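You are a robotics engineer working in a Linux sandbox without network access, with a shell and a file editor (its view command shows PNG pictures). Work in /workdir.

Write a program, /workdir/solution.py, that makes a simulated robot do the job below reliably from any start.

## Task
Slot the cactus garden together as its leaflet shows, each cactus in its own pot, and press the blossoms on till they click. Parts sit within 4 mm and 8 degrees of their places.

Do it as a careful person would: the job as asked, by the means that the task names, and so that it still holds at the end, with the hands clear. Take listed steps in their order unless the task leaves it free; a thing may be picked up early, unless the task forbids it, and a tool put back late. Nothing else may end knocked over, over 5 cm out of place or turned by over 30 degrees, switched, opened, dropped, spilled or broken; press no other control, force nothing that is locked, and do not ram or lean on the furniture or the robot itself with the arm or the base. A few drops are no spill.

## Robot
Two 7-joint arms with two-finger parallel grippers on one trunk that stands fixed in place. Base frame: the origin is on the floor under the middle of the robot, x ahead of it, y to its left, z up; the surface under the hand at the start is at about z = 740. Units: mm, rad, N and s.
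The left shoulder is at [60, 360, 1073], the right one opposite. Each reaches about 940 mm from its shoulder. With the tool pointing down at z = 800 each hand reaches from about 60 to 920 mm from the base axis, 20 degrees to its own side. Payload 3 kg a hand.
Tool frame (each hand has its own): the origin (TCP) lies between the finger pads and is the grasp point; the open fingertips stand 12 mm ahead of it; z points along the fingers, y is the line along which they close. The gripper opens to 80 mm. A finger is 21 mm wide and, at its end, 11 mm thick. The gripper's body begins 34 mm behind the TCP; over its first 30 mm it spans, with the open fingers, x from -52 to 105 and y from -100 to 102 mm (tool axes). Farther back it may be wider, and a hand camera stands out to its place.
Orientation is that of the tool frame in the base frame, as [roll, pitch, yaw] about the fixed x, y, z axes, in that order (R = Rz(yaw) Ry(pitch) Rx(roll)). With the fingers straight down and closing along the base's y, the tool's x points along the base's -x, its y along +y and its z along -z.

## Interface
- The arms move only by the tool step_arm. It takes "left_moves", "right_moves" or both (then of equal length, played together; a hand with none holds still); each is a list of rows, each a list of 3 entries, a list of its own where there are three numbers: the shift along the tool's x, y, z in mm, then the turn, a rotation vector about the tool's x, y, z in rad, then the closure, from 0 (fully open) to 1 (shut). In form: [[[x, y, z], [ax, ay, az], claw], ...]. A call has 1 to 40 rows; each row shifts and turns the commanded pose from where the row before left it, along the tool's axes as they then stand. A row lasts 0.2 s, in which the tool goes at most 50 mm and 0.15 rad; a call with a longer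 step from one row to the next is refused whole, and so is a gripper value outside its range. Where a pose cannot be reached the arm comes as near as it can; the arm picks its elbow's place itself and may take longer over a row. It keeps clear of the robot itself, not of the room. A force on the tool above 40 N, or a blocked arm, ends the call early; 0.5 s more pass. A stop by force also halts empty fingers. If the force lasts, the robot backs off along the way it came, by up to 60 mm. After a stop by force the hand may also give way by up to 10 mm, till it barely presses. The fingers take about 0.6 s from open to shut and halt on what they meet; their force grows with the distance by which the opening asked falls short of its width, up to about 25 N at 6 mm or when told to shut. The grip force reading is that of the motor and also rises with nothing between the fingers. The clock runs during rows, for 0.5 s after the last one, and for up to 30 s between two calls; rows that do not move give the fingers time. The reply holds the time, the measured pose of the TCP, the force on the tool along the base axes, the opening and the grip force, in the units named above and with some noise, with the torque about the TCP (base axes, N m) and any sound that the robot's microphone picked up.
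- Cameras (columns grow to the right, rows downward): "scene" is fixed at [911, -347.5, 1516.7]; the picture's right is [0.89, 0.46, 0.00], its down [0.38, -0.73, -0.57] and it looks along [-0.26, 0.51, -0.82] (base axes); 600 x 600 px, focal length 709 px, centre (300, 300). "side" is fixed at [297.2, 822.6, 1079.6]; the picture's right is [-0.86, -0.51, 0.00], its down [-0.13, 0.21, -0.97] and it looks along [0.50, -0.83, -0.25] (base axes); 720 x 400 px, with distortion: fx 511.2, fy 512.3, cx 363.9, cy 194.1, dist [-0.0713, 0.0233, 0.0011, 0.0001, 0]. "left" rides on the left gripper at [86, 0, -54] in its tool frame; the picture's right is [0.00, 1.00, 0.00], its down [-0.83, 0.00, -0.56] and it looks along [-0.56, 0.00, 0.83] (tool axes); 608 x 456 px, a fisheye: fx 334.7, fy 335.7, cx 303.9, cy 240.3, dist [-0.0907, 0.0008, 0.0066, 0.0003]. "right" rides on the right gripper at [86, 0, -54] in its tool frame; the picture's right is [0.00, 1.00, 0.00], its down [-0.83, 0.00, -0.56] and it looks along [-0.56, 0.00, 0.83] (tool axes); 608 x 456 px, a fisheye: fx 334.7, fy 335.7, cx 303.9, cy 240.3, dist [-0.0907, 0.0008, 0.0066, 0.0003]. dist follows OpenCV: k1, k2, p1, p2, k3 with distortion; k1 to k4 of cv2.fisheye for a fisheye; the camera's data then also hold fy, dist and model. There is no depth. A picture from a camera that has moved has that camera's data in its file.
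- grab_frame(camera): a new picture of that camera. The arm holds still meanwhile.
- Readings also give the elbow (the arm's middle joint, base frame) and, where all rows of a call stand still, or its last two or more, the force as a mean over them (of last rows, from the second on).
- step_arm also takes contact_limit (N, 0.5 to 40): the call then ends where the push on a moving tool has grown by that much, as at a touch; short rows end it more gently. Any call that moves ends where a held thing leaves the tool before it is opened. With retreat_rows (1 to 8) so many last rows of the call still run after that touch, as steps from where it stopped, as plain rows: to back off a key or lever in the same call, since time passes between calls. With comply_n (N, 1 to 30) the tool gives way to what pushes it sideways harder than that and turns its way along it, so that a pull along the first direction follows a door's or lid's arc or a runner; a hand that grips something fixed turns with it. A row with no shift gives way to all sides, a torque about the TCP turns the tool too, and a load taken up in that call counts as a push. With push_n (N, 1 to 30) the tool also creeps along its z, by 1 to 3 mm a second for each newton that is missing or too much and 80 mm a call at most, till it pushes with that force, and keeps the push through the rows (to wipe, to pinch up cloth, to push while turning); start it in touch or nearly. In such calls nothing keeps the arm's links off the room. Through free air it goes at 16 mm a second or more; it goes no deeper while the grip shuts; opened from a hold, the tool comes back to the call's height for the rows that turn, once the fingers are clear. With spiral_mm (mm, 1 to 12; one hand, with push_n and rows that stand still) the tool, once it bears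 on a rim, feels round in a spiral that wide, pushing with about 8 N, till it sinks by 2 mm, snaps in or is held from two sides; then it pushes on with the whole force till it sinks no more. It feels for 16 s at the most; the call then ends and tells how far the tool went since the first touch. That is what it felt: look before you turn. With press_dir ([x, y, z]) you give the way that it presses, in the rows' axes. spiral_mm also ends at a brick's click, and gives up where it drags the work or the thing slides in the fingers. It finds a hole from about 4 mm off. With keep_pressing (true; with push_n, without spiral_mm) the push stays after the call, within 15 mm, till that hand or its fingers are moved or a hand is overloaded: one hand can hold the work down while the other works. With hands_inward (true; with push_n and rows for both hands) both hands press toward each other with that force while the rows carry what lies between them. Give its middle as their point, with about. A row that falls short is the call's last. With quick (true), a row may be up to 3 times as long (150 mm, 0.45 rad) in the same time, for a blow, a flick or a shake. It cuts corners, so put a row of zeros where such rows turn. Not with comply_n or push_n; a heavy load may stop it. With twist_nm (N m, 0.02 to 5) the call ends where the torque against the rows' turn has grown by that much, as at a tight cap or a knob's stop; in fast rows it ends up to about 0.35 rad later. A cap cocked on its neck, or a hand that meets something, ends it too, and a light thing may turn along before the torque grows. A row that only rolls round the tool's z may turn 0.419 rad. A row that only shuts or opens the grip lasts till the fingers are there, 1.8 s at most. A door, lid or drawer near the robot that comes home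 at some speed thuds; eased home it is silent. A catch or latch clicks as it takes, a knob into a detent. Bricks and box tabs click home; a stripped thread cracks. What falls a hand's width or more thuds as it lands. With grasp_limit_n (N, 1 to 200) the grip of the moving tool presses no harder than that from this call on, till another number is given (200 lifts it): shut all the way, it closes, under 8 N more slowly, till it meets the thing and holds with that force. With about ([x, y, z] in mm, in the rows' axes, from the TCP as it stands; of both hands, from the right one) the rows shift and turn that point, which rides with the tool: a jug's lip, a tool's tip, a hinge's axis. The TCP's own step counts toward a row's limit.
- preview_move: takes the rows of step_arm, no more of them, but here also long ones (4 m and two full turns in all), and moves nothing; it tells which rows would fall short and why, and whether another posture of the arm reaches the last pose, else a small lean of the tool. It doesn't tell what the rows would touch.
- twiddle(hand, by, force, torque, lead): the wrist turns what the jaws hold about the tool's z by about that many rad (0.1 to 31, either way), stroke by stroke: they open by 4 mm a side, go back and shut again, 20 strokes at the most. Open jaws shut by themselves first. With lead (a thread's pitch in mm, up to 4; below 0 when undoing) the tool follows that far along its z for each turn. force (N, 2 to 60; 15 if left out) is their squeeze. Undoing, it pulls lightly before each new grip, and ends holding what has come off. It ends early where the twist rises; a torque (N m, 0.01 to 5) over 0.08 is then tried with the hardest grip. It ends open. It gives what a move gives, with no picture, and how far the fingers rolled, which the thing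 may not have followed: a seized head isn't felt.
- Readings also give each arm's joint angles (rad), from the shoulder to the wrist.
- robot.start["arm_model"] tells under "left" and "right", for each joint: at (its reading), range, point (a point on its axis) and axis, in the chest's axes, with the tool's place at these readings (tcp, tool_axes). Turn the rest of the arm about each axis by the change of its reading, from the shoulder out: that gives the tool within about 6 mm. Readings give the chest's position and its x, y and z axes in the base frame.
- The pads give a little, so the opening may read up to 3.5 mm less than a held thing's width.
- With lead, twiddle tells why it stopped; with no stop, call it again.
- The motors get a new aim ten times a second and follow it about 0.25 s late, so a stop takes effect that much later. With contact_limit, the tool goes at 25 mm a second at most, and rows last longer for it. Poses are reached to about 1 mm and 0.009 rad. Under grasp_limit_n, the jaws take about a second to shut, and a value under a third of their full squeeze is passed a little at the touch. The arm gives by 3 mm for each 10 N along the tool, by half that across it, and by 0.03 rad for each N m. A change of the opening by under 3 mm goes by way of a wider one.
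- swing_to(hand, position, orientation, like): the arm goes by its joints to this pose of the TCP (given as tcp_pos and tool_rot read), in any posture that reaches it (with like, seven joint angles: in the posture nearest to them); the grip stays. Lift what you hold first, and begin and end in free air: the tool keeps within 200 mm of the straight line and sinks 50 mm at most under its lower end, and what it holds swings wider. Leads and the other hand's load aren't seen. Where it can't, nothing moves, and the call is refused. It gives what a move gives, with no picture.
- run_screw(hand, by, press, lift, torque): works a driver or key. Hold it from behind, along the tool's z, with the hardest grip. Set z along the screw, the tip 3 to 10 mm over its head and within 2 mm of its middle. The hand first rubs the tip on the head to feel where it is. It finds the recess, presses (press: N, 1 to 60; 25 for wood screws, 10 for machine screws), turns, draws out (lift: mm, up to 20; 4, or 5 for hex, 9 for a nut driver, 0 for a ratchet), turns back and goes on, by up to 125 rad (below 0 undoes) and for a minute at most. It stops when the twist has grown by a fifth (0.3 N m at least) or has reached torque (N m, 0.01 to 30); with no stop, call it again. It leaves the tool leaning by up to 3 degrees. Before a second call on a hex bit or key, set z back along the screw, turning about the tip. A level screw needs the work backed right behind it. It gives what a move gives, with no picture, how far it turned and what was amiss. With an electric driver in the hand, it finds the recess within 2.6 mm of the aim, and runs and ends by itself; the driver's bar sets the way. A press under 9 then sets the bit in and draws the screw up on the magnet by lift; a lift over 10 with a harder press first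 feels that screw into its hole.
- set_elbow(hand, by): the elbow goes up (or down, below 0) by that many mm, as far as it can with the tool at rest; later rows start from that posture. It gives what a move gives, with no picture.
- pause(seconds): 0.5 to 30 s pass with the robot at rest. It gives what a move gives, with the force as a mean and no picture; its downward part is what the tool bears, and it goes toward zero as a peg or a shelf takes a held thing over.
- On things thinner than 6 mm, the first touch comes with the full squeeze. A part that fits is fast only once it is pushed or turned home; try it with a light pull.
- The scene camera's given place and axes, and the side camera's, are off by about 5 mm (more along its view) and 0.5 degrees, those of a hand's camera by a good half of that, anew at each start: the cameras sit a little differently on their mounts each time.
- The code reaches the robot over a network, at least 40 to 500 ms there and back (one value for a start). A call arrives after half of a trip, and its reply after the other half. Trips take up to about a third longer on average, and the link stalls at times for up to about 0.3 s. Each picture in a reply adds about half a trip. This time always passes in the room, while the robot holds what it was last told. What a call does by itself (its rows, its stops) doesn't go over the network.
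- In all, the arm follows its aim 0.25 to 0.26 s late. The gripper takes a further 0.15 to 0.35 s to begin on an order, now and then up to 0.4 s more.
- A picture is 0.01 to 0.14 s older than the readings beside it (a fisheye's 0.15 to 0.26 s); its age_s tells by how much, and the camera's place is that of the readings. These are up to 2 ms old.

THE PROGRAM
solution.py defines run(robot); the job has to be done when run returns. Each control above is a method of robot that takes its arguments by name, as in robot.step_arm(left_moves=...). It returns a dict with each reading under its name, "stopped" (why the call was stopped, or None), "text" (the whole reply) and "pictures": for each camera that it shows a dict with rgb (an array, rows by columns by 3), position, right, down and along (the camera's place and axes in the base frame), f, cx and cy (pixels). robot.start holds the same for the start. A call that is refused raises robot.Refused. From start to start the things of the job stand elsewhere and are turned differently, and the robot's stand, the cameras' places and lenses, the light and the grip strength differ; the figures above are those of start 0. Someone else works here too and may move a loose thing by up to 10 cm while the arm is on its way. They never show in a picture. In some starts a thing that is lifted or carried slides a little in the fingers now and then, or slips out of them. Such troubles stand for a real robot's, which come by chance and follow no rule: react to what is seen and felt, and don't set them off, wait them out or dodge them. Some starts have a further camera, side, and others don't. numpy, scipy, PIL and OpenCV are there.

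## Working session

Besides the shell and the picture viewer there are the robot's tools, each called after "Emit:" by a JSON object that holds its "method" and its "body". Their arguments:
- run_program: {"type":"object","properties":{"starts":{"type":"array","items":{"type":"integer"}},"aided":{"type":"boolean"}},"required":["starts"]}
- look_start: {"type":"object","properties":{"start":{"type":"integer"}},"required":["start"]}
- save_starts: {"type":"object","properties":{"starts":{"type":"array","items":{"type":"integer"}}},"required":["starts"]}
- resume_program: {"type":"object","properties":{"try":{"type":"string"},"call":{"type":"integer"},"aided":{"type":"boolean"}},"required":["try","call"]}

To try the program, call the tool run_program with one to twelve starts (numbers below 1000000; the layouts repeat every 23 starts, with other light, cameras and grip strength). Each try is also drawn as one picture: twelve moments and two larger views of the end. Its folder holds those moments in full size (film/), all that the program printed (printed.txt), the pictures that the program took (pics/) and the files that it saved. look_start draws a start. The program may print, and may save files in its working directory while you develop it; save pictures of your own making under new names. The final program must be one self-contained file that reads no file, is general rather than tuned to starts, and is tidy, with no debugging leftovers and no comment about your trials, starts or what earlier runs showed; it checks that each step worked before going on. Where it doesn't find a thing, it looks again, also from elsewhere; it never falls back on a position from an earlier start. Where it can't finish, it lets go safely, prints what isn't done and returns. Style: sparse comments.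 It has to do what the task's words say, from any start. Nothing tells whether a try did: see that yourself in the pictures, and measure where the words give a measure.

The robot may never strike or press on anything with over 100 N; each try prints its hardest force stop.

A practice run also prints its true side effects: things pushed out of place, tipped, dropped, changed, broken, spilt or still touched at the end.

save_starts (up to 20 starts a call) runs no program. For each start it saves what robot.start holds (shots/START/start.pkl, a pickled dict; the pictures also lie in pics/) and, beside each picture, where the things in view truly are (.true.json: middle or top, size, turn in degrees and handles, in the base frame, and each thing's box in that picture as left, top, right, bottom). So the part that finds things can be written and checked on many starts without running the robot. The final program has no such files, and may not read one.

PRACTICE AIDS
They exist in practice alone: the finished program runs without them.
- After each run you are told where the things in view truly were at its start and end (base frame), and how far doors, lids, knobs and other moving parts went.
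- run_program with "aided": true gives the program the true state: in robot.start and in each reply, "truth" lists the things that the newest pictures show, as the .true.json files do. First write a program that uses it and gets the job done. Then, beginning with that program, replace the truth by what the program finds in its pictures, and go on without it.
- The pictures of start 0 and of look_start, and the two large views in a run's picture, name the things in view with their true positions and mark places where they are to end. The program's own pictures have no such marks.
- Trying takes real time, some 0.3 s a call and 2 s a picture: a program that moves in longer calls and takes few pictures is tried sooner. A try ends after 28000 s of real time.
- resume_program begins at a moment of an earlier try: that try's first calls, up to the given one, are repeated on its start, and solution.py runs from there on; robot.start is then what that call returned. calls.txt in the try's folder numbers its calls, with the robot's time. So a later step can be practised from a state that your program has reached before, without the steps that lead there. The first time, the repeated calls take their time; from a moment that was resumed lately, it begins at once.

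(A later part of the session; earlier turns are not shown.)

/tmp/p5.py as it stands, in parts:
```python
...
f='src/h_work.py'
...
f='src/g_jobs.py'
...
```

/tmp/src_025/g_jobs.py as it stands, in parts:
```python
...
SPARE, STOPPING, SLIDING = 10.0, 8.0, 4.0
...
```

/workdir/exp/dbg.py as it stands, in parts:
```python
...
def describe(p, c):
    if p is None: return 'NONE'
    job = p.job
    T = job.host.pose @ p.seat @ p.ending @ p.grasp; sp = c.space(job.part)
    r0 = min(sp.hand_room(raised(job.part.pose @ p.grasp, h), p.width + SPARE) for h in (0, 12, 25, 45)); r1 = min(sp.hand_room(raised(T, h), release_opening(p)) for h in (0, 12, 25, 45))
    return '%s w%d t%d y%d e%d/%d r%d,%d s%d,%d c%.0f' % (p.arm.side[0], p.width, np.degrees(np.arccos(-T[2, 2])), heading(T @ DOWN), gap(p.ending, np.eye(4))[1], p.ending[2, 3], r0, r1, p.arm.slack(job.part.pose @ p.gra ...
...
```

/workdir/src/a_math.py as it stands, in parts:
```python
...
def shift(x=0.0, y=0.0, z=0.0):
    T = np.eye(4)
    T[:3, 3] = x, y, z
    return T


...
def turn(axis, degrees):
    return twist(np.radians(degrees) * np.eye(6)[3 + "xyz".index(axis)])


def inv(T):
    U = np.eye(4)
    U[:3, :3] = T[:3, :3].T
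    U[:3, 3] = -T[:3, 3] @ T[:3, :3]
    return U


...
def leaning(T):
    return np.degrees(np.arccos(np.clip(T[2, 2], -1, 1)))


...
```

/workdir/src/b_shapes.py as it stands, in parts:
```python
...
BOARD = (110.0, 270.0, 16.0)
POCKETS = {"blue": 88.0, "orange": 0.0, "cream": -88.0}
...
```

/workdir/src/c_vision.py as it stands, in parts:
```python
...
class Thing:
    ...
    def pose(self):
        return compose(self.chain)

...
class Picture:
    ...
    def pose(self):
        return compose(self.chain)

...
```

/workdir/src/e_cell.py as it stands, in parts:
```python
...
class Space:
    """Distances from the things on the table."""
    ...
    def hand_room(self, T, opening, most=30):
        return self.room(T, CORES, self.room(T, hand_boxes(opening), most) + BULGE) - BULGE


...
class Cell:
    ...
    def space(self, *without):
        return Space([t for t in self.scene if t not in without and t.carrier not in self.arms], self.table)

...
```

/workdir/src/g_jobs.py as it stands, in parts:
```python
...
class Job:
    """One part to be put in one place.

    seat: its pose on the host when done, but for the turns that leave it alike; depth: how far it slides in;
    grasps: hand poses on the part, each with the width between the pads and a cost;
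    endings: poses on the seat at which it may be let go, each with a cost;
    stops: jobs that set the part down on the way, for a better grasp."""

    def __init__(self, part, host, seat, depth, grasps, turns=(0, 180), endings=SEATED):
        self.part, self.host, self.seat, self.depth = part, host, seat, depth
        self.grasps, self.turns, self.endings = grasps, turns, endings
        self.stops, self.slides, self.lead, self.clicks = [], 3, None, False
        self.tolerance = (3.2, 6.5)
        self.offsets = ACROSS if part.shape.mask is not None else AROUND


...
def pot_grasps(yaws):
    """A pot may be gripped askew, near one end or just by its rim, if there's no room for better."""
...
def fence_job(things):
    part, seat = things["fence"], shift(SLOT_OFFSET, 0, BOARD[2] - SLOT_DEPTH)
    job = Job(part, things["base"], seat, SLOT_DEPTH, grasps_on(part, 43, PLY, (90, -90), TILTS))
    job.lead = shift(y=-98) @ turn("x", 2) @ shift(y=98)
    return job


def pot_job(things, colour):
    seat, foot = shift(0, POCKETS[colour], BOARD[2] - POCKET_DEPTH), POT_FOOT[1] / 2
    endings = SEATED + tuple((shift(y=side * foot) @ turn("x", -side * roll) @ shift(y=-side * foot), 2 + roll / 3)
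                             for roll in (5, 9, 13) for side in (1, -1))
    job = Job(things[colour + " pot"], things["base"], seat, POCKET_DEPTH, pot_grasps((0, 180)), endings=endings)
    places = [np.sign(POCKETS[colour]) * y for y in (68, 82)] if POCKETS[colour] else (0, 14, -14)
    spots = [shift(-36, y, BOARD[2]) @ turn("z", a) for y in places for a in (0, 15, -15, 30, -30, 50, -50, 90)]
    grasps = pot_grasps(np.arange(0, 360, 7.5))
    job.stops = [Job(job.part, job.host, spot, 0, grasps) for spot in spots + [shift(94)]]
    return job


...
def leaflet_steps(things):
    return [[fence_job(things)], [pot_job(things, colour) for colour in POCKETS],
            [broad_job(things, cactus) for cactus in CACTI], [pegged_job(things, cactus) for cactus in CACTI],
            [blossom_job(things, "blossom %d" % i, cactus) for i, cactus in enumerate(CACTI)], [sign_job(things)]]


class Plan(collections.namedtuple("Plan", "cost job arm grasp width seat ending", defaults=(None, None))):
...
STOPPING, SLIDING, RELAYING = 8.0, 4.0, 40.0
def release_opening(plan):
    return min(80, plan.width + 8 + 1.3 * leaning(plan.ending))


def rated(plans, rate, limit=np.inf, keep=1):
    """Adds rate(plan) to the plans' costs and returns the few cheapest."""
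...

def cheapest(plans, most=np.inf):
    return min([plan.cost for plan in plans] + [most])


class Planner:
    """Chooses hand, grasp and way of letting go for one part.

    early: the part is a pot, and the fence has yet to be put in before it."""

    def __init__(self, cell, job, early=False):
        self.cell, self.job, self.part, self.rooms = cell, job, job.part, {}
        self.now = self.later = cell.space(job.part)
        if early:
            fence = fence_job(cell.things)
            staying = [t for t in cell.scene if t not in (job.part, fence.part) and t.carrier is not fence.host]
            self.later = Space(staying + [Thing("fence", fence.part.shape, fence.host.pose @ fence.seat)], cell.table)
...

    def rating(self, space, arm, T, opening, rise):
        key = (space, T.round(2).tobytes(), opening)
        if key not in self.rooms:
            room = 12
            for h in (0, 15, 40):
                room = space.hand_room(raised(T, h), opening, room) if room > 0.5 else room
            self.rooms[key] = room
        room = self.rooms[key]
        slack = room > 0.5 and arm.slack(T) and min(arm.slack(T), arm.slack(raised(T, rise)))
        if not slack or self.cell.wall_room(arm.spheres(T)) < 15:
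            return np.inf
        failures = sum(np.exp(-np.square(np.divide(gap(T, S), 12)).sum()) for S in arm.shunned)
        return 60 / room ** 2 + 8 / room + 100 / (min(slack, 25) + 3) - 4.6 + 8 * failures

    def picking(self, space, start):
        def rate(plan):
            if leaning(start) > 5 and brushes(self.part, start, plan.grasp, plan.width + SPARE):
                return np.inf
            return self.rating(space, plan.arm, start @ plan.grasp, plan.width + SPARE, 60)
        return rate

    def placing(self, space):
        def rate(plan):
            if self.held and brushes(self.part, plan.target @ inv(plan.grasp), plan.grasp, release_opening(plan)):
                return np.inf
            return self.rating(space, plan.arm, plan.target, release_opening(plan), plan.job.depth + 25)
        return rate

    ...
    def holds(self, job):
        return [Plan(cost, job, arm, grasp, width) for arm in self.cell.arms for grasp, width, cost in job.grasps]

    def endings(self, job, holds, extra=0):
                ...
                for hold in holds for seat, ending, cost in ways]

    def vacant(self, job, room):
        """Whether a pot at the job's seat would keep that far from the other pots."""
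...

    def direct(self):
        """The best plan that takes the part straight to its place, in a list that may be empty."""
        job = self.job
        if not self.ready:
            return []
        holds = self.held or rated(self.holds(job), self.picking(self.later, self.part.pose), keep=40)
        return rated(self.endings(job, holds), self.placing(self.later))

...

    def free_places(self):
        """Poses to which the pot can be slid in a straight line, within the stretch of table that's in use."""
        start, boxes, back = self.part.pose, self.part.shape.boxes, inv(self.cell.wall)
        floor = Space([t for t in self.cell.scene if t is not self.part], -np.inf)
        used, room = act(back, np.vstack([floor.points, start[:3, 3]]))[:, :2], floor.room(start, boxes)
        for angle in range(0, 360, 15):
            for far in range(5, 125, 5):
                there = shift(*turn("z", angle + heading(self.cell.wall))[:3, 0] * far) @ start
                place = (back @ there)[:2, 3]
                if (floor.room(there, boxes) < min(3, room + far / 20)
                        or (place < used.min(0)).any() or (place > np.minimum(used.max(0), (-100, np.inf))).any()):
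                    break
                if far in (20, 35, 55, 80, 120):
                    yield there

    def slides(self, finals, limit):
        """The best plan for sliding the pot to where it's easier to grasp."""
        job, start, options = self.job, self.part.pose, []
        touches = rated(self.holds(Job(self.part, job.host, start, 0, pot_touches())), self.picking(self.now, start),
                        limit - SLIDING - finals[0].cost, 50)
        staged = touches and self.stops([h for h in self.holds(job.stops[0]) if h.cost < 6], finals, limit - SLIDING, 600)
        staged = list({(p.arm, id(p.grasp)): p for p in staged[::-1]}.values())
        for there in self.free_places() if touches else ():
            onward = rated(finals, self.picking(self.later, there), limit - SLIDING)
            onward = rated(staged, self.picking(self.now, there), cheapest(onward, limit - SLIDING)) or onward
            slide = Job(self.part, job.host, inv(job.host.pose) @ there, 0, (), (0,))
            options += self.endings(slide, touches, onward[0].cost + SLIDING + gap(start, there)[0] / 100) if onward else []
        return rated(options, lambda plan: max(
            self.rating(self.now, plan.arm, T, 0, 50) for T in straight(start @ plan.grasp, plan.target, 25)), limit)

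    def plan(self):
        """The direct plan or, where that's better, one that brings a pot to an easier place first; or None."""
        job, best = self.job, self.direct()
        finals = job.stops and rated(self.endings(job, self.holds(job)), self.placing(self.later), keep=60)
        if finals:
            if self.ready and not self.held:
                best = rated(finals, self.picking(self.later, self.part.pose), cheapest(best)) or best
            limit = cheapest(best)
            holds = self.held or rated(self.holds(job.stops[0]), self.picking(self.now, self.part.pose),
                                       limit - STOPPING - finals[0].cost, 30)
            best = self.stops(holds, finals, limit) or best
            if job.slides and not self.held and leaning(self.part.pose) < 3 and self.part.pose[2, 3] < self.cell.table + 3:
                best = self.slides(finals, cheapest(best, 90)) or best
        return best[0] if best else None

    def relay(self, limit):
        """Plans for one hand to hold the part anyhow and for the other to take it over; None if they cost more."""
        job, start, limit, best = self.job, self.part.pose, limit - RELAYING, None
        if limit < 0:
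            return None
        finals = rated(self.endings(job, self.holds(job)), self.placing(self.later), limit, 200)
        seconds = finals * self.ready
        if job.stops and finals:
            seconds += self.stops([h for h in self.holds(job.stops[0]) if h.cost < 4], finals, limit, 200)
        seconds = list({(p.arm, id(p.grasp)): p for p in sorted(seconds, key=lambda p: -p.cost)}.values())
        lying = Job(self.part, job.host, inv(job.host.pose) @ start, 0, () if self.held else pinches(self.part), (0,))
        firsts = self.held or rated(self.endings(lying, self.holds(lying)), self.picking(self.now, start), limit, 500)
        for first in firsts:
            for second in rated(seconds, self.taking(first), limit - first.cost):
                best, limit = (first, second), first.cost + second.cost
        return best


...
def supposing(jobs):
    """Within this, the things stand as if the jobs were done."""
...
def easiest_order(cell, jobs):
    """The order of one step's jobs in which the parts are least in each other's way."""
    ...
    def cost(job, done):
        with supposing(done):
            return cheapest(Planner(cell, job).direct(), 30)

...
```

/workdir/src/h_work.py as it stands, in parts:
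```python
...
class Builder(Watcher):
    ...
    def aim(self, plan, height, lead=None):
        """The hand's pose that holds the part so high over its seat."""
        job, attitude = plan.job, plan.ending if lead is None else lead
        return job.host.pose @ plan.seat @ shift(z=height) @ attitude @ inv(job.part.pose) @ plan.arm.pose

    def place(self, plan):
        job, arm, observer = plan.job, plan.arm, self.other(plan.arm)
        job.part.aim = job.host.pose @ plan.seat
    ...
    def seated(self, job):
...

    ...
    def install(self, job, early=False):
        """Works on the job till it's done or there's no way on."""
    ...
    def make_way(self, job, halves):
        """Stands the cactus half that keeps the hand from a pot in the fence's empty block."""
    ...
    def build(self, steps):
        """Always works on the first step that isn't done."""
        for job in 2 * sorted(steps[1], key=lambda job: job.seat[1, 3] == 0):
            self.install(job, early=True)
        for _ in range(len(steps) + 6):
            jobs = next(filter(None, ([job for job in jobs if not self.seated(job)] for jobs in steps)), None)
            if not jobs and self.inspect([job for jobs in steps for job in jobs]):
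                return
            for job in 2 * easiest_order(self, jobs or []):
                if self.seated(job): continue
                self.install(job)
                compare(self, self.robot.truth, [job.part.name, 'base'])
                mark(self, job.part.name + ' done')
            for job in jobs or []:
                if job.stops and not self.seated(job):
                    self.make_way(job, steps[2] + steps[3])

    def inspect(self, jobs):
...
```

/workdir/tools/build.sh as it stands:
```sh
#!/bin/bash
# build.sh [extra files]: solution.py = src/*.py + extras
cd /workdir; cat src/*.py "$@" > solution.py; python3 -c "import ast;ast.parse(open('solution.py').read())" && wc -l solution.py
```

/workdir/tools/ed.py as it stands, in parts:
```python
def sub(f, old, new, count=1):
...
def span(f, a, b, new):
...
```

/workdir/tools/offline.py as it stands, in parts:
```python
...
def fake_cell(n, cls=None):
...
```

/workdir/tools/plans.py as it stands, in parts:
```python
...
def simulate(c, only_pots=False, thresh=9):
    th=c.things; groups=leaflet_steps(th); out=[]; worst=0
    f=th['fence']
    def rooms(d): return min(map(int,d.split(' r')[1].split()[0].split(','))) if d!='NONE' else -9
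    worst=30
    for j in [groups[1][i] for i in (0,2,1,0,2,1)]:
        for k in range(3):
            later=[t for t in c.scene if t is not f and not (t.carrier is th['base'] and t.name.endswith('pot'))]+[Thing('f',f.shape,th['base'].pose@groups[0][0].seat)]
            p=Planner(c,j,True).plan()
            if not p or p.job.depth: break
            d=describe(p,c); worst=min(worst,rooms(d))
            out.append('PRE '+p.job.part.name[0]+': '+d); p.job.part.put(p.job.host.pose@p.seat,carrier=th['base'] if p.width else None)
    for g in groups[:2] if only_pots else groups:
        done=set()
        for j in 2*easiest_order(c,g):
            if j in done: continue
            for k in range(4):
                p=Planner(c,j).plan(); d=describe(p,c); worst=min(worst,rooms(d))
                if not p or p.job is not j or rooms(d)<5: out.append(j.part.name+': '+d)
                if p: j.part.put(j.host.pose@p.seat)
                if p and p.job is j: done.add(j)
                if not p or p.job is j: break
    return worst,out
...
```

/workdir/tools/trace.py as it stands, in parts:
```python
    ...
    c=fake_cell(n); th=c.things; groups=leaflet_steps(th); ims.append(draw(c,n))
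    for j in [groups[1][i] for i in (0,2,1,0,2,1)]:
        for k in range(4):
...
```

View /workdir/v/a.png

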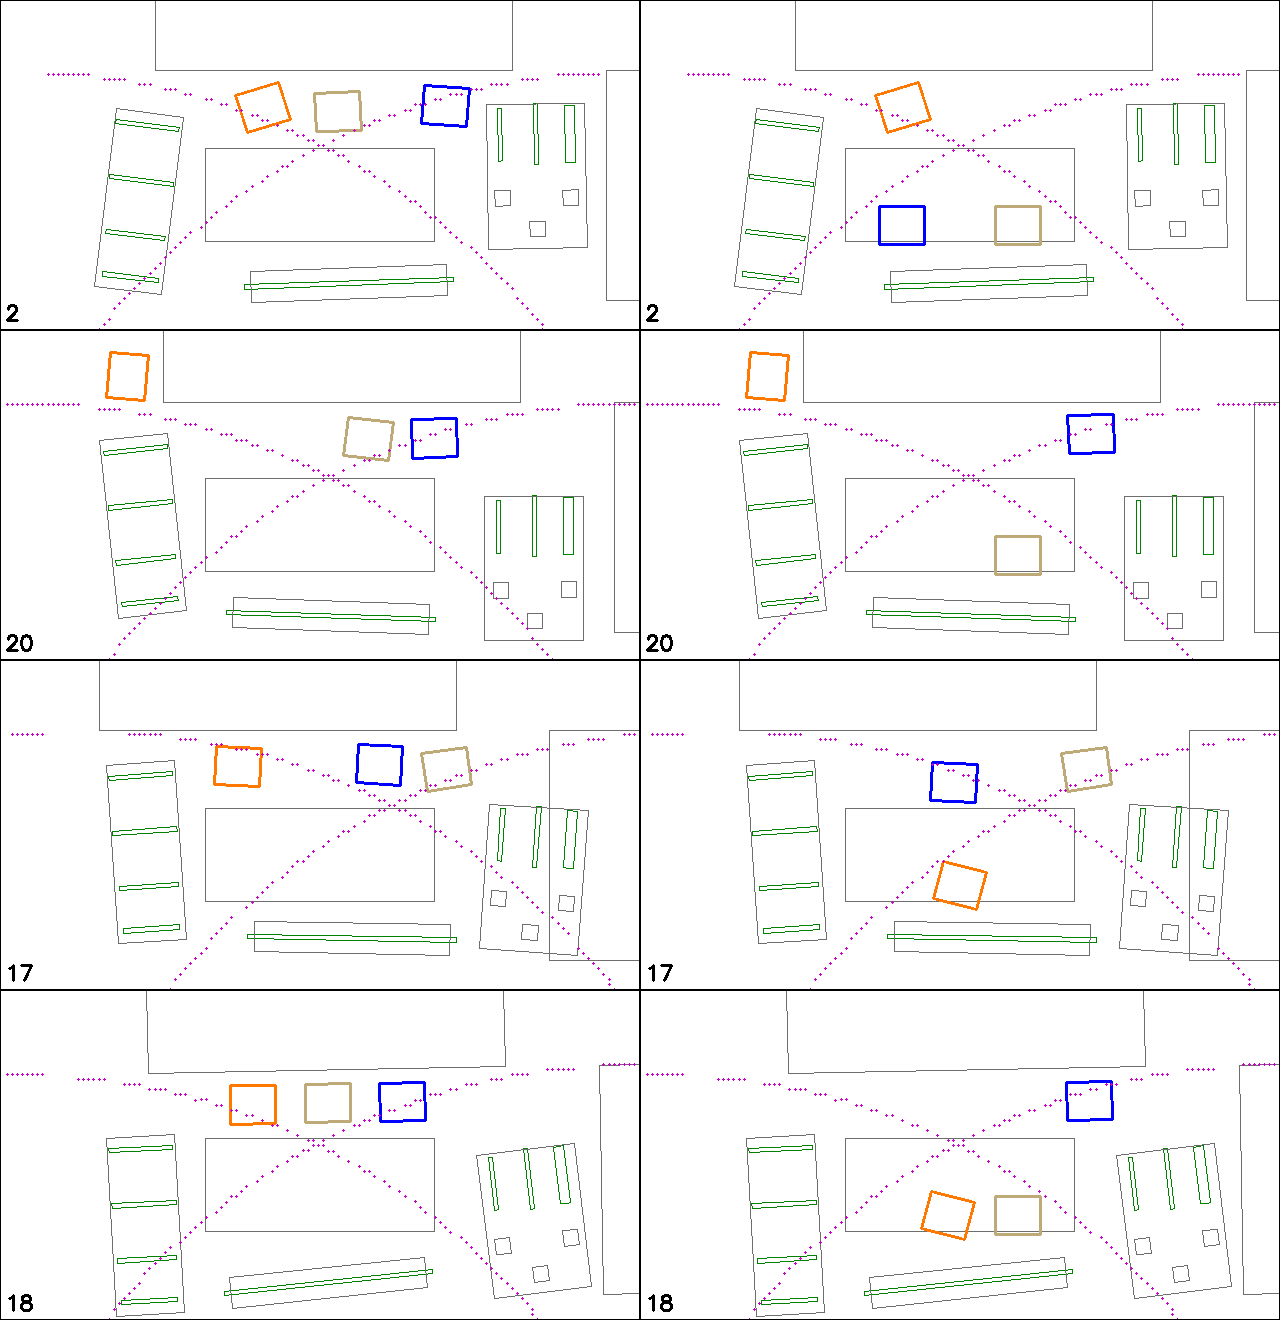

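```bash
cd /workdir; export OMP_NUM_THREADS=1; cat > /tmp/t2.py <<'E'
exec(open('/workdir/tools/offline.py').read())
def log(*a): pass
for n in map(int,sys.argv[1:]):
    c=fake_cell(n); th=c.things; g=leaflet_steps(th); out=[]
    for j in (g[1][0],g[1][2]):
        o=g[1][1]; stop=Job(o.part,o.host,shift(-36,0,16),0,()); far=Job(o.part,o.host,shift(-900,0,16),0,())
        for name,jj in (('none',far),('seat',o),('stop',stop)):
            with supposing([g[0][0],jj]):
                p=Planner(c,j); f=rated(p.endings(j,p.holds(j)),p.placing(p.later),keep=1)
                out.append('%s %s'%(name,' '.join(describe(f[0],c).split()[2:5:2]+['%.0f'%f[0].cost]) if f else 'NONE'))
        out.append('|')
    print(n,' '.join('%-20s'%o if o!='|' else o for o in out),flush=True)
E
(python3 /tmp/t2.py 0 1 2 3 4 5 6 7 8 9 10 11 > /tmp/o1.txt 2>&1 &); python3 /tmp/t2.py 12 13 14 15 16 17 18 19 20 21 22 > /tmp/o2.txt 2>&1; sleep 10; cat /tmp/o1.txt /tmp/o2.txt
```

```text
0 none t0 e0/0 2       seat t0 e0/0 2       stop t0 e0/0 3       | none t37 e0/0 12     seat t45 e0/0 14     stop t38 e4/2 19     |
1 none t9 e4/2 9       seat t4 e4/2 13      stop t0 e0/0 13      | none t8 e9/3 9       seat t22 e4/2 16     stop t12 e9/3 14     |
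2 none t19 e13/5 16    seat NONE            stop t13 e13/5 20    | none t0 e0/0 2       seat t0 e0/0 2       stop t0 e0/0 3       |
3 none t0 e0/0 2       seat t0 e0/0 2       stop t0 e0/0 3       | none t8 e0/0 4       seat t8 e0/0 4       stop t8 e0/0 5       |
4 none t21 e0/0 6      seat t15 e0/0 7      stop t15 e0/0 7      | none t30 e0/0 8      seat t29 e0/0 9      stop t4 e4/2 12      |
5 none t0 e0/0 2       seat t0 e0/0 2       stop t0 e0/0 3       | none t0 e0/0 2       seat t0 e0/0 2       stop t0 e0/0 3       |
6 none t0 e0/0 2       seat t0 e0/0 2       stop t0 e0/0 3       | none t8 e9/3 9       seat t37 e0/0 15     stop t12 e9/3 14     |
7 none t4 e4/2 8       seat t4 e4/2 10      stop t4 e4/2 12      | none t13 e13/5 13    seat t45 e4/2 93     stop t13 e13/5 17    |
8 none t0 e0/0 4       seat t0 e0/0 4       stop t0 e0/0 4       | none t37 e0/0 8      seat t29 e0/0 10     stop t21 e0/0 12     |
9 none t0 e0/0 2       seat t0 e0/0 2       stop t0 e0/0 3       | none t0 e0/0 3       seat t0 e0/0 3       stop t0 e0/0 3       |
10 none t0 e0/0 2       seat t0 e0/0 2       stop t0 e0/0 3       | none t45 e0/0 11     seat t45 e0/0 14     stop t29 e0/0 17     |
11 none t0 e0/0 2       seat t0 e0/0 2       stop t0 e0/0 3       | none t8 e9/3 9       seat t4 e4/2 12      stop t4 e4/2 13      |
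12 none t0 e0/0 2       seat t0 e0/0 2       stop t0 e0/0 3       | none t13 e13/5 15    seat NONE            stop t13 e13/5 17    |
13 none t15 e13/5 14    seat t22 e4/2 33     stop t13 e13/5 20    | none t8 e9/3 9       seat t4 e4/2 14      stop t4 e4/2 14      |
14 none t0 e0/0 2       seat t0 e0/0 2       stop t0 e0/0 3       | none t37 e0/0 9      seat t29 e0/0 11     stop t38 e4/2 16     |
15 none t0 e0/0 2       seat t0 e0/0 2       stop t0 e0/0 3       | none t29 e0/0 7      seat t15 e0/0 9      stop t22 e0/0 10     |
16 none t25 e13/5 16    seat NONE            stop t13 e13/5 24    | none t0 e0/0 2       seat t0 e0/0 2       stop t0 e0/0 3       |
17 none t15 e13/5 16    seat NONE            stop t15 e13/5 21    | none t0 e0/0 2       seat t0 e0/0 2       stop t0 e0/0 3       |
18 none t15 e13/5 24    seat NONE            stop t15 e13/5 24    | none t0 e0/0 2       seat t0 e0/0 2       stop t0 e0/0 3       |
19 none t15 e13/5 15    seat NONE            stop t13 e13/5 20    | none t8 e9/3 10      seat t45 e0/0 16     stop t12 e9/3 14     |
20 none t15 e13/5 14    seat NONE            stop t13 e13/5 20    | none t0 e0/0 2       seat t0 e0/0 2       stop t0 e0/0 3       |
21 none t13 e13/5 13    seat NONE            stop t13 e13/5 17    | none t0 e0/0 2       seat t0 e0/0 2       stop t0 e0/0 3       |
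22 none t0 e0/0 2       seat t0 e0/0 2       stop t0 e0/0 3       | none t0 e0/0 2       seat t0 e0/0 2       stop t0 e0/0 3       |
```

```bash
cd /workdir; export OMP_NUM_THREADS=1; python3 - <<'E'
exec(open('tools/ed.py').read())
g='src/g_jobs.py'
sub(g,'''    stops: jobs that set the part down on the way, for a better grasp."""''','''    stops: jobs that set the part down on the way, for a better grasp; after: jobs that will be in its way."""''')
sub(g,'self.stops, self.slides, self.lead, self.clicks = [], 3, None, False','self.stops, self.after, self.slides, self.lead, self.clicks = [], [], 3, None, False')
span(g,'''    places = [np.sign(POCKETS[colour])''','''    return job


def broad_job''','''    side, grasps = np.sign(POCKETS[colour]), pot_grasps(np.arange(0, 360, 7.5))
    places = [(side * y, (96 - y) / 10) for y in (68, 82, 96)] if side else [(y, 0) for y in (0, 14, -14, 28, -28)]
    spots = [(shift(-36, y, BOARD[2]) @ turn("z", angle), cost)
             for y, cost in places for angle in (0, 15, -15, 30, -30, 50, -50, 90)]
    job.stops = [Job(job.part, job.host, spot, 0, grasps, endings=[(np.eye(4), cost)])
                 for spot, cost in spots + [(shift(94), 0)]]
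''')
sub(g,'''    return [[fence_job(things)], [pot_job(things, colour) for colour in POCKETS],
''','''    fence, (left, middle, right) = fence_job(things), [pot_job(things, colour) for colour in POCKETS]
    left.after, right.after, middle.after = [fence], [fence], [fence, left, right]
    return [[fence], [left, right, middle],
''')
span(g,'''    early: the part is a pot''','''    def rating(''','''    early: the jobs that come before this one have yet to be done."""

    def __init__(self, cell, job, early=False):
        self.cell, self.job, self.part, self.early, self.rooms = cell, job, job.part, early, {}
        arm = self.part.carrier
        self.held = [Plan(0, job, arm, inv(self.part.pose) @ arm.pose, arm.width + 1)] if arm in cell.arms else []
        self.now = cell.space(job.part)
        with supposing(job.after * early):
            self.later = cell.space(job.part) if early else self.now
            self.ready = not job.stops or self.vacant(job, 2) and not (early and (self.held or self.part.strayed))

    @functools.cached_property
    def finals(self):
        """The best ways of putting the part in its place, however it's come by."""
        return rated(self.endings(self.job, self.holds(self.job)), self.placing(self.later), keep=80)

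    @functools.cached_property
    def booked(self):
        """Hand poses and openings that are needed for the pots that go in before this one."""
        plans = [plan for job in self.job.after if job.stops for plan in Planner(self.cell, job, self.early).direct()]
        return [use for plan in plans for use in ((plan.job.part.pose @ plan.grasp, plan.width + SPARE),
                                                  (plan.target, release_opening(plan)))]

''')
sub(g,'''        return 60 / room ** 2 + 8 / room + 100 / (min(slack, 25) + 3) - 4.6 + 8 * failures''','''        return tightness(room) + 100 / (min(slack, 25) + 3) - 4.6 + 8 * failures''')
sub(g,'''def cheapest(''','''def tightness(room):
    return 60 / room ** 2 + 8 / room


def cheapest(''')
span(g,'''        holds = self.held or rated(self.holds(job), self.picking(self.later''','''    def free_places(''','''        picking = self.picking(self.later, self.part.pose)
        holds = self.held or rated(self.holds(job), picking, keep=40)
        best = rated(self.endings(job, holds), self.placing(self.later))
        return job.stops and not self.held and rated(self.finals, picking, cheapest(best)) or best

    def stops(self, holds, limit, keep=1):
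        """Plans for setting the pot down where it can be grasped anew."""
        job, options = self.job, []
        for stop in job.stops if holds else ():
            there = job.host.pose @ stop.seat
            onward = self.vacant(stop, 8) and rated(self.finals, self.picking(self.later, there), limit - STOPPING)
            if onward:
                pot = Space([Thing("pot", self.part.shape, there)], -np.inf)
                crowding = sum(tightness(max(pot.hand_room(*use), 1.5)) for use in self.booked)
                options += self.endings(stop, holds, onward[0].cost + STOPPING + crowding)
        return rated(options, self.placing(self.now), limit, keep)

''')
sub(g,'def slides(self, finals, limit):','def slides(self, limit):')
sub(g,'''        job, start, options = self.job, self.part.pose, []
        touches''','''        job, start, finals, options = self.job, self.part.pose, self.finals, []
        touches''')
sub(g,'if h.cost < 6], finals, limit - SLIDING, 600)','if h.cost < 6], limit - SLIDING, 600)')
span(g,'''        finals = job.stops and rated(''','''        return best[0] if best else None''','''        if job.stops and self.finals:
            holds = self.held or rated(self.holds(job.stops[0]), self.picking(self.now, self.part.pose),
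                                       cheapest(best) - STOPPING - cheapest(self.finals), 30)
            best = self.stops(holds, cheapest(best)) or best
            if job.slides and not self.held and leaning(self.part.pose) < 3 and self.part.pose[2, 3] < self.cell.table + 3:
                best = self.slides(cheapest(best, 90)) or best
''')
sub(g,'''        finals = rated(self.endings(job, self.holds(job)), self.placing(self.later), limit, 200)
        seconds = finals * self.ready
        if job.stops and finals:
            seconds += self.stops([h for h in self.holds(job.stops[0]) if h.cost < 4], finals, limit, 200)
''','''        seconds = rated(self.endings(job, self.holds(job)), self.placing(self.later), limit, 200) * self.ready
        if job.stops:
            seconds += self.stops([h for h in self.holds(job.stops[0]) if h.cost < 4], limit, 200)
''')
sub(g,'''            return cheapest(Planner(cell, job).direct(), 30)''','''            planner = Planner(cell, job)
            return cheapest(planner.direct(), 22 + cheapest(planner.finals, 50))''')
h='src/h_work.py'
sub(h,'for job in 2 * sorted(steps[1], key=lambda job: job.seat[1, 3] == 0):','for job in 2 * steps[1]:')
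sub(h,'''            for job in 2 * easiest_order(self, jobs or []):
                if self.seated(job): continue
                self.install(job)
''','''            for job in easiest_order(self, jobs or []):
                self.install(job)
                if job.stops and not self.seated(job):
                    self.make_way(job, steps[2] + steps[3])
''')
sub(h,'''            for job in jobs or []:
                if job.stops and not self.seated(job):
                    self.make_way(job, steps[2] + steps[3])
''','')
sub('tools/plans.py','for j in [groups[1][i] for i in (0,2,1,0,2,1)]:','for j in 2*groups[1]:')
sub('tools/plans.py',"if not p or p.job is not j or rooms(d)<5:","if not p or p.job is not j or rooms(d)<5 or j.stops:")
sub('tools/trace.py','for j in [groups[1][i] for i in (0,2,1,0,2,1)]:','for j in 2*groups[1]:')
E
sed -n '/^class Planner/,/def picking/p' src/g_jobs.py | head -5; (python3 tools/plans.py pots 2 17 0 1 3 4 5 6 7 8 9 10 > /tmp/pl_a.txt 2>&1 &) ; timeout 560 python3 tools/plans.py pots 18 20 11 12 13 14 15 16 19 21 22 > /tmp/pl_b.txt 2>&1;  cat /tmp/pl_a.txt /tmp/pl_b.txt
```

```text
class Planner:
    """Chooses hand, grasp and way of letting go for one part.

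    early: the jobs that come before this one have yet to be done."""

2 58s W 3 PRE b: r w0 t24 y41 e0/0 r12,14 s31,29 c39 SLIDE [-9 34] | PRE b: r w67 t0 y59 e0/0 r4,12 s15,27 c33 @[-36  96]/29 | PRE c: l w0 t24 y-118 e0/0 r17,17 s25,26 c17 SLIDE [-18 -30] | PRE c: r w53 t8 y180 e0/0 r10,11 s24,49 c11 @[-36 -96]/0 | PRE o: l w60 t21 y30 e0/0 r8,9 s24,33 c53 @[-36   0]/15 | blue pot: l w53 t15 y0 e13/5 r6,3 s56,50 c21 | orange pot: l w53 t0 y0 e0/0 r11,5 s48,38 c2 | cream pot: r w53 t0 y180 e0/0 r12,5 s54,48 c2
17 82s W 2 PRE b: l w0 t25 y42 e0/0 r17,17 s27,42 c27 SLIDE [-21  77] | PRE o: l w0 t25 y87 e0/0 r14,17 s29,28 c16 SLIDE [-18 -30] | PRE b: l w0 t15 y27 e0/0 r13,19 s34,25 c32 SLIDE [  9 -34] | blue pot: l w53 t15 y0 e13/5 r2,5 s21,55 c27 | cream pot: r w53 t8 y180 e0/0 r9,10 s13,31 c13 | orange pot: l w53 t0 y180 e0/0 r4,8 s23,50 c10
0 46s W 4 PRE b: l w53 t15 y165 e0/0 r9,9 s28,29 c13 @[-36  96]/-15 | PRE c: r w0 t24 y160 e0/0 r16,16 s19,33 c25 SLIDE [-25 -25] | blue pot: l w53 t0 y180 e0/0 r12,6 s29,41 c2 | cream pot: r w53 t23 y-178 e9/3 r8,4 s12,41 c18 | orange pot: l w53 t8 y180 e0/0 r8,7 s14,52 c7
1 67s W 3 PRE b: r w0 t21 y-11 e0/0 r17,15 s30,33 c17 SLIDE [ 21 -77] | PRE c: l w53 t21 y-150 e0/0 r8,8 s26,25 c24 @[-36 -68]/29 | PRE o: l w0 t15 y-37 e0/0 r12,23 s24,22 c17 SLIDE [ -9 -34] | blue pot: r w53 t15 y0 e4/2 r8,5 s28,29 c11 | cream pot: l w53 t8 y180 e9/3 r11,6 s43,33 c9 | orange pot: l w53 t0 y0 e0/0 r3,8 s14,43 c12
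3 29s W 4 PRE b: l w67 t29 y-33 e0/0 r4,12 s19,31 c24 @[-36  96]/15 | blue pot: l w53 t0 y177 e0/0 r11,6 s57,42 c2 | cream pot: l w53 t0 y-3 e0/0 r4,9 s9,38 c14 | orange pot: l w53 t0 y-3 e0/0 r7,9 s20,48 c8
4 54s W 3 PRE c: r w53 t15 y166 e0/0 r5,12 s18,51 c23 @[-36 -96]/-15 | PRE o: l w0 t24 y130 e0/0 r15,17 s24,17 c38 SLIDE [-22 -77] | PRE o: r w53 t15 y-14 e0/0 r9,8 s22,39 c30 @[-36   0]/-15 | cream pot: r w53 t4 y1 e4/2 r8,4 s56,49 c9 | orange pot: l w53 t0 y1 e0/0 r12,5 s45,33 c2 | blue pot: r w53 t0 y1 e0/0 r4,3 s15,28 c16
5 43s W 5 PRE b: l w67 t37 y92 e0/0 r6,14 s25,57 c27 @[-36  96]/-50 | PRE c: l w0 t24 y30 e0/0 r17,22 s26,42 c14 SLIDE [-21  77] | PRE o: l w60 t15 y180 e0/0 r5,9 s7,35 c27 @[-36 -14]/-15 | blue pot: l w53 t8 y0 e0/0 r10,8 s58,53 c4 | orange pot: l w53 t0 y0 e0/0 r12,5 s42,43 c2 | cream pot: l w53 t0 y0 e0/0 r6,9 s21,25 c8
6 34s W 4 PRE b: l w67 t29 y-29 e0/0 r4,12 s19,41 c24 @[-36  96]/15 | blue pot: l w53 t0 y-179 e0/0 r12,6 s57,42 c2 | cream pot: l w53 t8 y1 e9/3 r9,8 s15,49 c14 | orange pot: l w53 t8 y-179 e0/0 r4,7 s16,52 c10
7 48s W 4 PRE b: r w0 t24 y-135 e0/0 r14,12 s24,26 c17 SLIDE [ -1 -55] | PRE c: r w56 t22 y158 e0/0 r8,8 s23,49 c26 @[-36 -96]/-29 | PRE o: l w0 t28 y172 e0/0 r9,21 s5,16 c32 SLIDE [-14  14] | blue pot: r w53 t4 y0 e4/2 r9,4 s16,22 c11 | cream pot: r w53 t13 y1 e13/5 r9,8 s55,43 c13 | orange pot: l w53 t8 y1 e0/0 r4,7 s6,41 c14
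8 54s W 4 PRE b: r w65 t8 y-6 e0/0 r4,9 s23,38 c24 @[-36  82]/-29 | PRE c: r w0 t24 y119 e0/0 r17,17 s29,40 c24 SLIDE [-15 -53] | PRE c: r w53 t8 y166 e0/0 r10,10 s23,51 c18 @[-36 -96]/-15 | blue pot: l w53 t0 y1 e0/0 r12,4 s52,47 c4 | cream pot: l w53 t37 y-179 e0/0 r12,6 s33,37 c8 | orange pot: l w53 t0 y1 e0/0 r8,11 s4,36 c21
9 35s W 5 PRE b: r w67 t37 y-44 e0/0 r7,12 s33,19 c25 @[-36  96]/0 | PRE c: r w0 t15 y133 e0/0 r17,15 s25,34 c16 SLIDE [ -1 -55] | PRE o: l w53 t8 y166 e0/0 r8,10 s19,30 c16 @[-36 -14]/-15 | blue pot: l w53 t0 y-179 e0/0 r12,6 s53,47 c2 | cream pot: r w53 t0 y1 e0/0 r8,7 s13,52 c10 | orange pot: l w53 t0 y1 e0/0 r12,5 s41,31 c2
18 61s W 2 PRE b: r w0 t24 y-135 e0/0 r14,12 s24,26 c32 SLIDE [  1 -55] | PRE c: r w0 t24 y90 e0/0 r17,17 s26,38 c19 SLIDE [-17 -31] | PRE c: r w53 t8 y179 e0/0 r10,11 s19,50 c13 @[-36 -82]/0 | blue pot: r w53 t15 y179 e13/5 r12,2 s27,17 c26 | cream pot: r w53 t0 y179 e0/0 r12,6 s53,47 c2 | orange pot: l w53 t0 y-1 e0/0 r5,11 s4,37 c22
20 70s W -9 PRE b: r w0 t15 y-13 e0/0 r18,16 s26,26 c20 SLIDE [  5 -19] | PRE c: r w53 t15 y180 e0/0 r9,8 s21,44 c14 @[-36 -96]/0 | blue pot: r w53 t15 y0 e13/5 r11,6 s28,35 c14 | cream pot: r w53 t0 y180 e0/0 r8,6 s52,47 c3 | orange pot: NONE | orange pot: NONE
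11 48s W 3 PRE b: r w51 t8 y-133 e0/0 r3,10 s13,17 c26 @[-36  96]/-29 | PRE c: r w0 t25 y102 e0/0 r17,17 s26,41 c22 SLIDE [  -4 -120] | PRE o: l w67 t8 y17 e0/0 r3,7 s21,39 c29 @[-36   0]/-15 | PRE c: r w0 t15 y-3 e0/0 r20,11 s22,28 c16 SLIDE [ -2 -55] | blue pot: l w53 t0 y-178 e0/0 r10,6 s54,48 c2 | cream pot: r w53 t8 y2 e9/3 r14,6 s22,49 c10 | orange pot: l w53 t0 y2 e0/0 r10,5 s45,34 c2
12 46s W 2 PRE c: l w0 t24 y45 e0/0 r12,17 s30,37 c32 SLIDE [-14  14] | blue pot: r w53 t8 y0 e0/0 r4,13 s28,14 c12 | cream pot: l w53 t15 y0 e13/5 r2,4 s18,44 c26 | orange pot: l w53 t0 y0 e0/0 r8,9 s15,43 c9
13 48s W 6 PRE c: r w53 t21 y167 e0/0 r8,8 s23,48 c21 @[-36 -96]/-15 | PRE o: l w0 t24 y139 e0/0 r14,17 s29,27 c15 SLIDE [-16 -53] | blue pot: r w53 t15 y1 e13/5 r6,6 s26,32 c16 | cream pot: l w53 t8 y2 e9/3 r12,6 s36,34 c9 | orange pot: l w53 t0 y2 e0/0 r7,9 s16,44 c9
14 37s W 4 PRE b: r w51 t7 y-167 e0/0 r4,10 s15,17 c31 @[-36  82]/89 | PRE c: l w53 t8 y163 e0/0 r8,10 s18,30 c20 @[-36 -96]/-15 | blue pot: l w53 t0 y-2 e0/0 r8,9 s57,51 c7 | cream pot: r w53 t37 y178 e0/0 r12,5 s52,30 c9 | orange pot: l w53 t0 y-2 e0/0 r7,9 s20,45 c8
15 57s W 2 PRE b: r w67 t8 y3 e0/0 r4,16 s23,42 c25 @[-36  82]/-29 | PRE c: r w0 t25 y119 e0/0 r17,17 s28,40 c22 SLIDE [-17 -52] | PRE c: r w53 t8 y-177 e0/0 r10,11 s22,46 c17 @[-36 -96]/0 | PRE o: l w0 t25 y-59 e0/0 r13,13 s27,27 c23 SLIDE [-11 -17] | blue pot: l w53 t0 y-177 e0/0 r11,6 s53,47 c2 | cream pot: l w53 t29 y-177 e0/0 r12,7 s42,36 c7 | orange pot: l w53 t8 y3 e0/0 r2,11 s18,42 c18
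16 50s W 4 PRE b: r w67 t15 y-157 e0/0 r5,8 s23,36 c39 @[-36  68]/-15 | PRE c: l w53 t15 y-150 e0/0 r9,9 s19,32 c13 @[-36 -96]/29 | PRE o: l w0 t15 y-41 e0/0 r12,17 s27,26 c13 SLIDE [ -5 -19] | blue pot: l w53 t25 y177 e13/5 r7,5 s40,52 c18 | cream pot: l w53 t0 y180 e0/0 r12,6 s43,32 c2 | orange pot: l w53 t0 y0 e0/0 r4,8 s17,47 c8
19 64s W 4 PRE b: r w48 t8 y170 e0/0 r10,4 s25,26 c32 @[-36  68]/89 | PRE c: l w53 t15 y163 e0/0 r9,8 s21,25 c22 @[-36 -82]/-15 | PRE o: l w0 t24 y139 e0/0 r13,12 s29,24 c18 SLIDE [  3 -80] | blue pot: l w53 t13 y-2 e13/5 r8,5 s57,51 c16 | cream pot: l w53 t8 y-1 e9/3 r16,6 s44,40 c10 | orange pot: l w53 t0 y-2 e0/0 r9,9 s8,48 c12
21 54s W 4 PRE b: r w0 t28 y-123 e0/0 r11,11 s23,21 c34 SLIDE [ 16 -53] | PRE c: l w53 t8 y178 e0/0 r10,11 s18,41 c12 @[-36 -96]/0 | blue pot: r w53 t19 y-3 e13/5 r4,6 s16,9 c26 | cream pot: l w53 t0 y178 e0/0 r12,6 s49,40 c2 | orange pot: l w53 t0 y-2 e0/0 r5,9 s24,50 c8
```

```bash
cd /workdir; tools/build.sh exp/dbg.py exp/e6.py
```

```text
2320 solution.py
```

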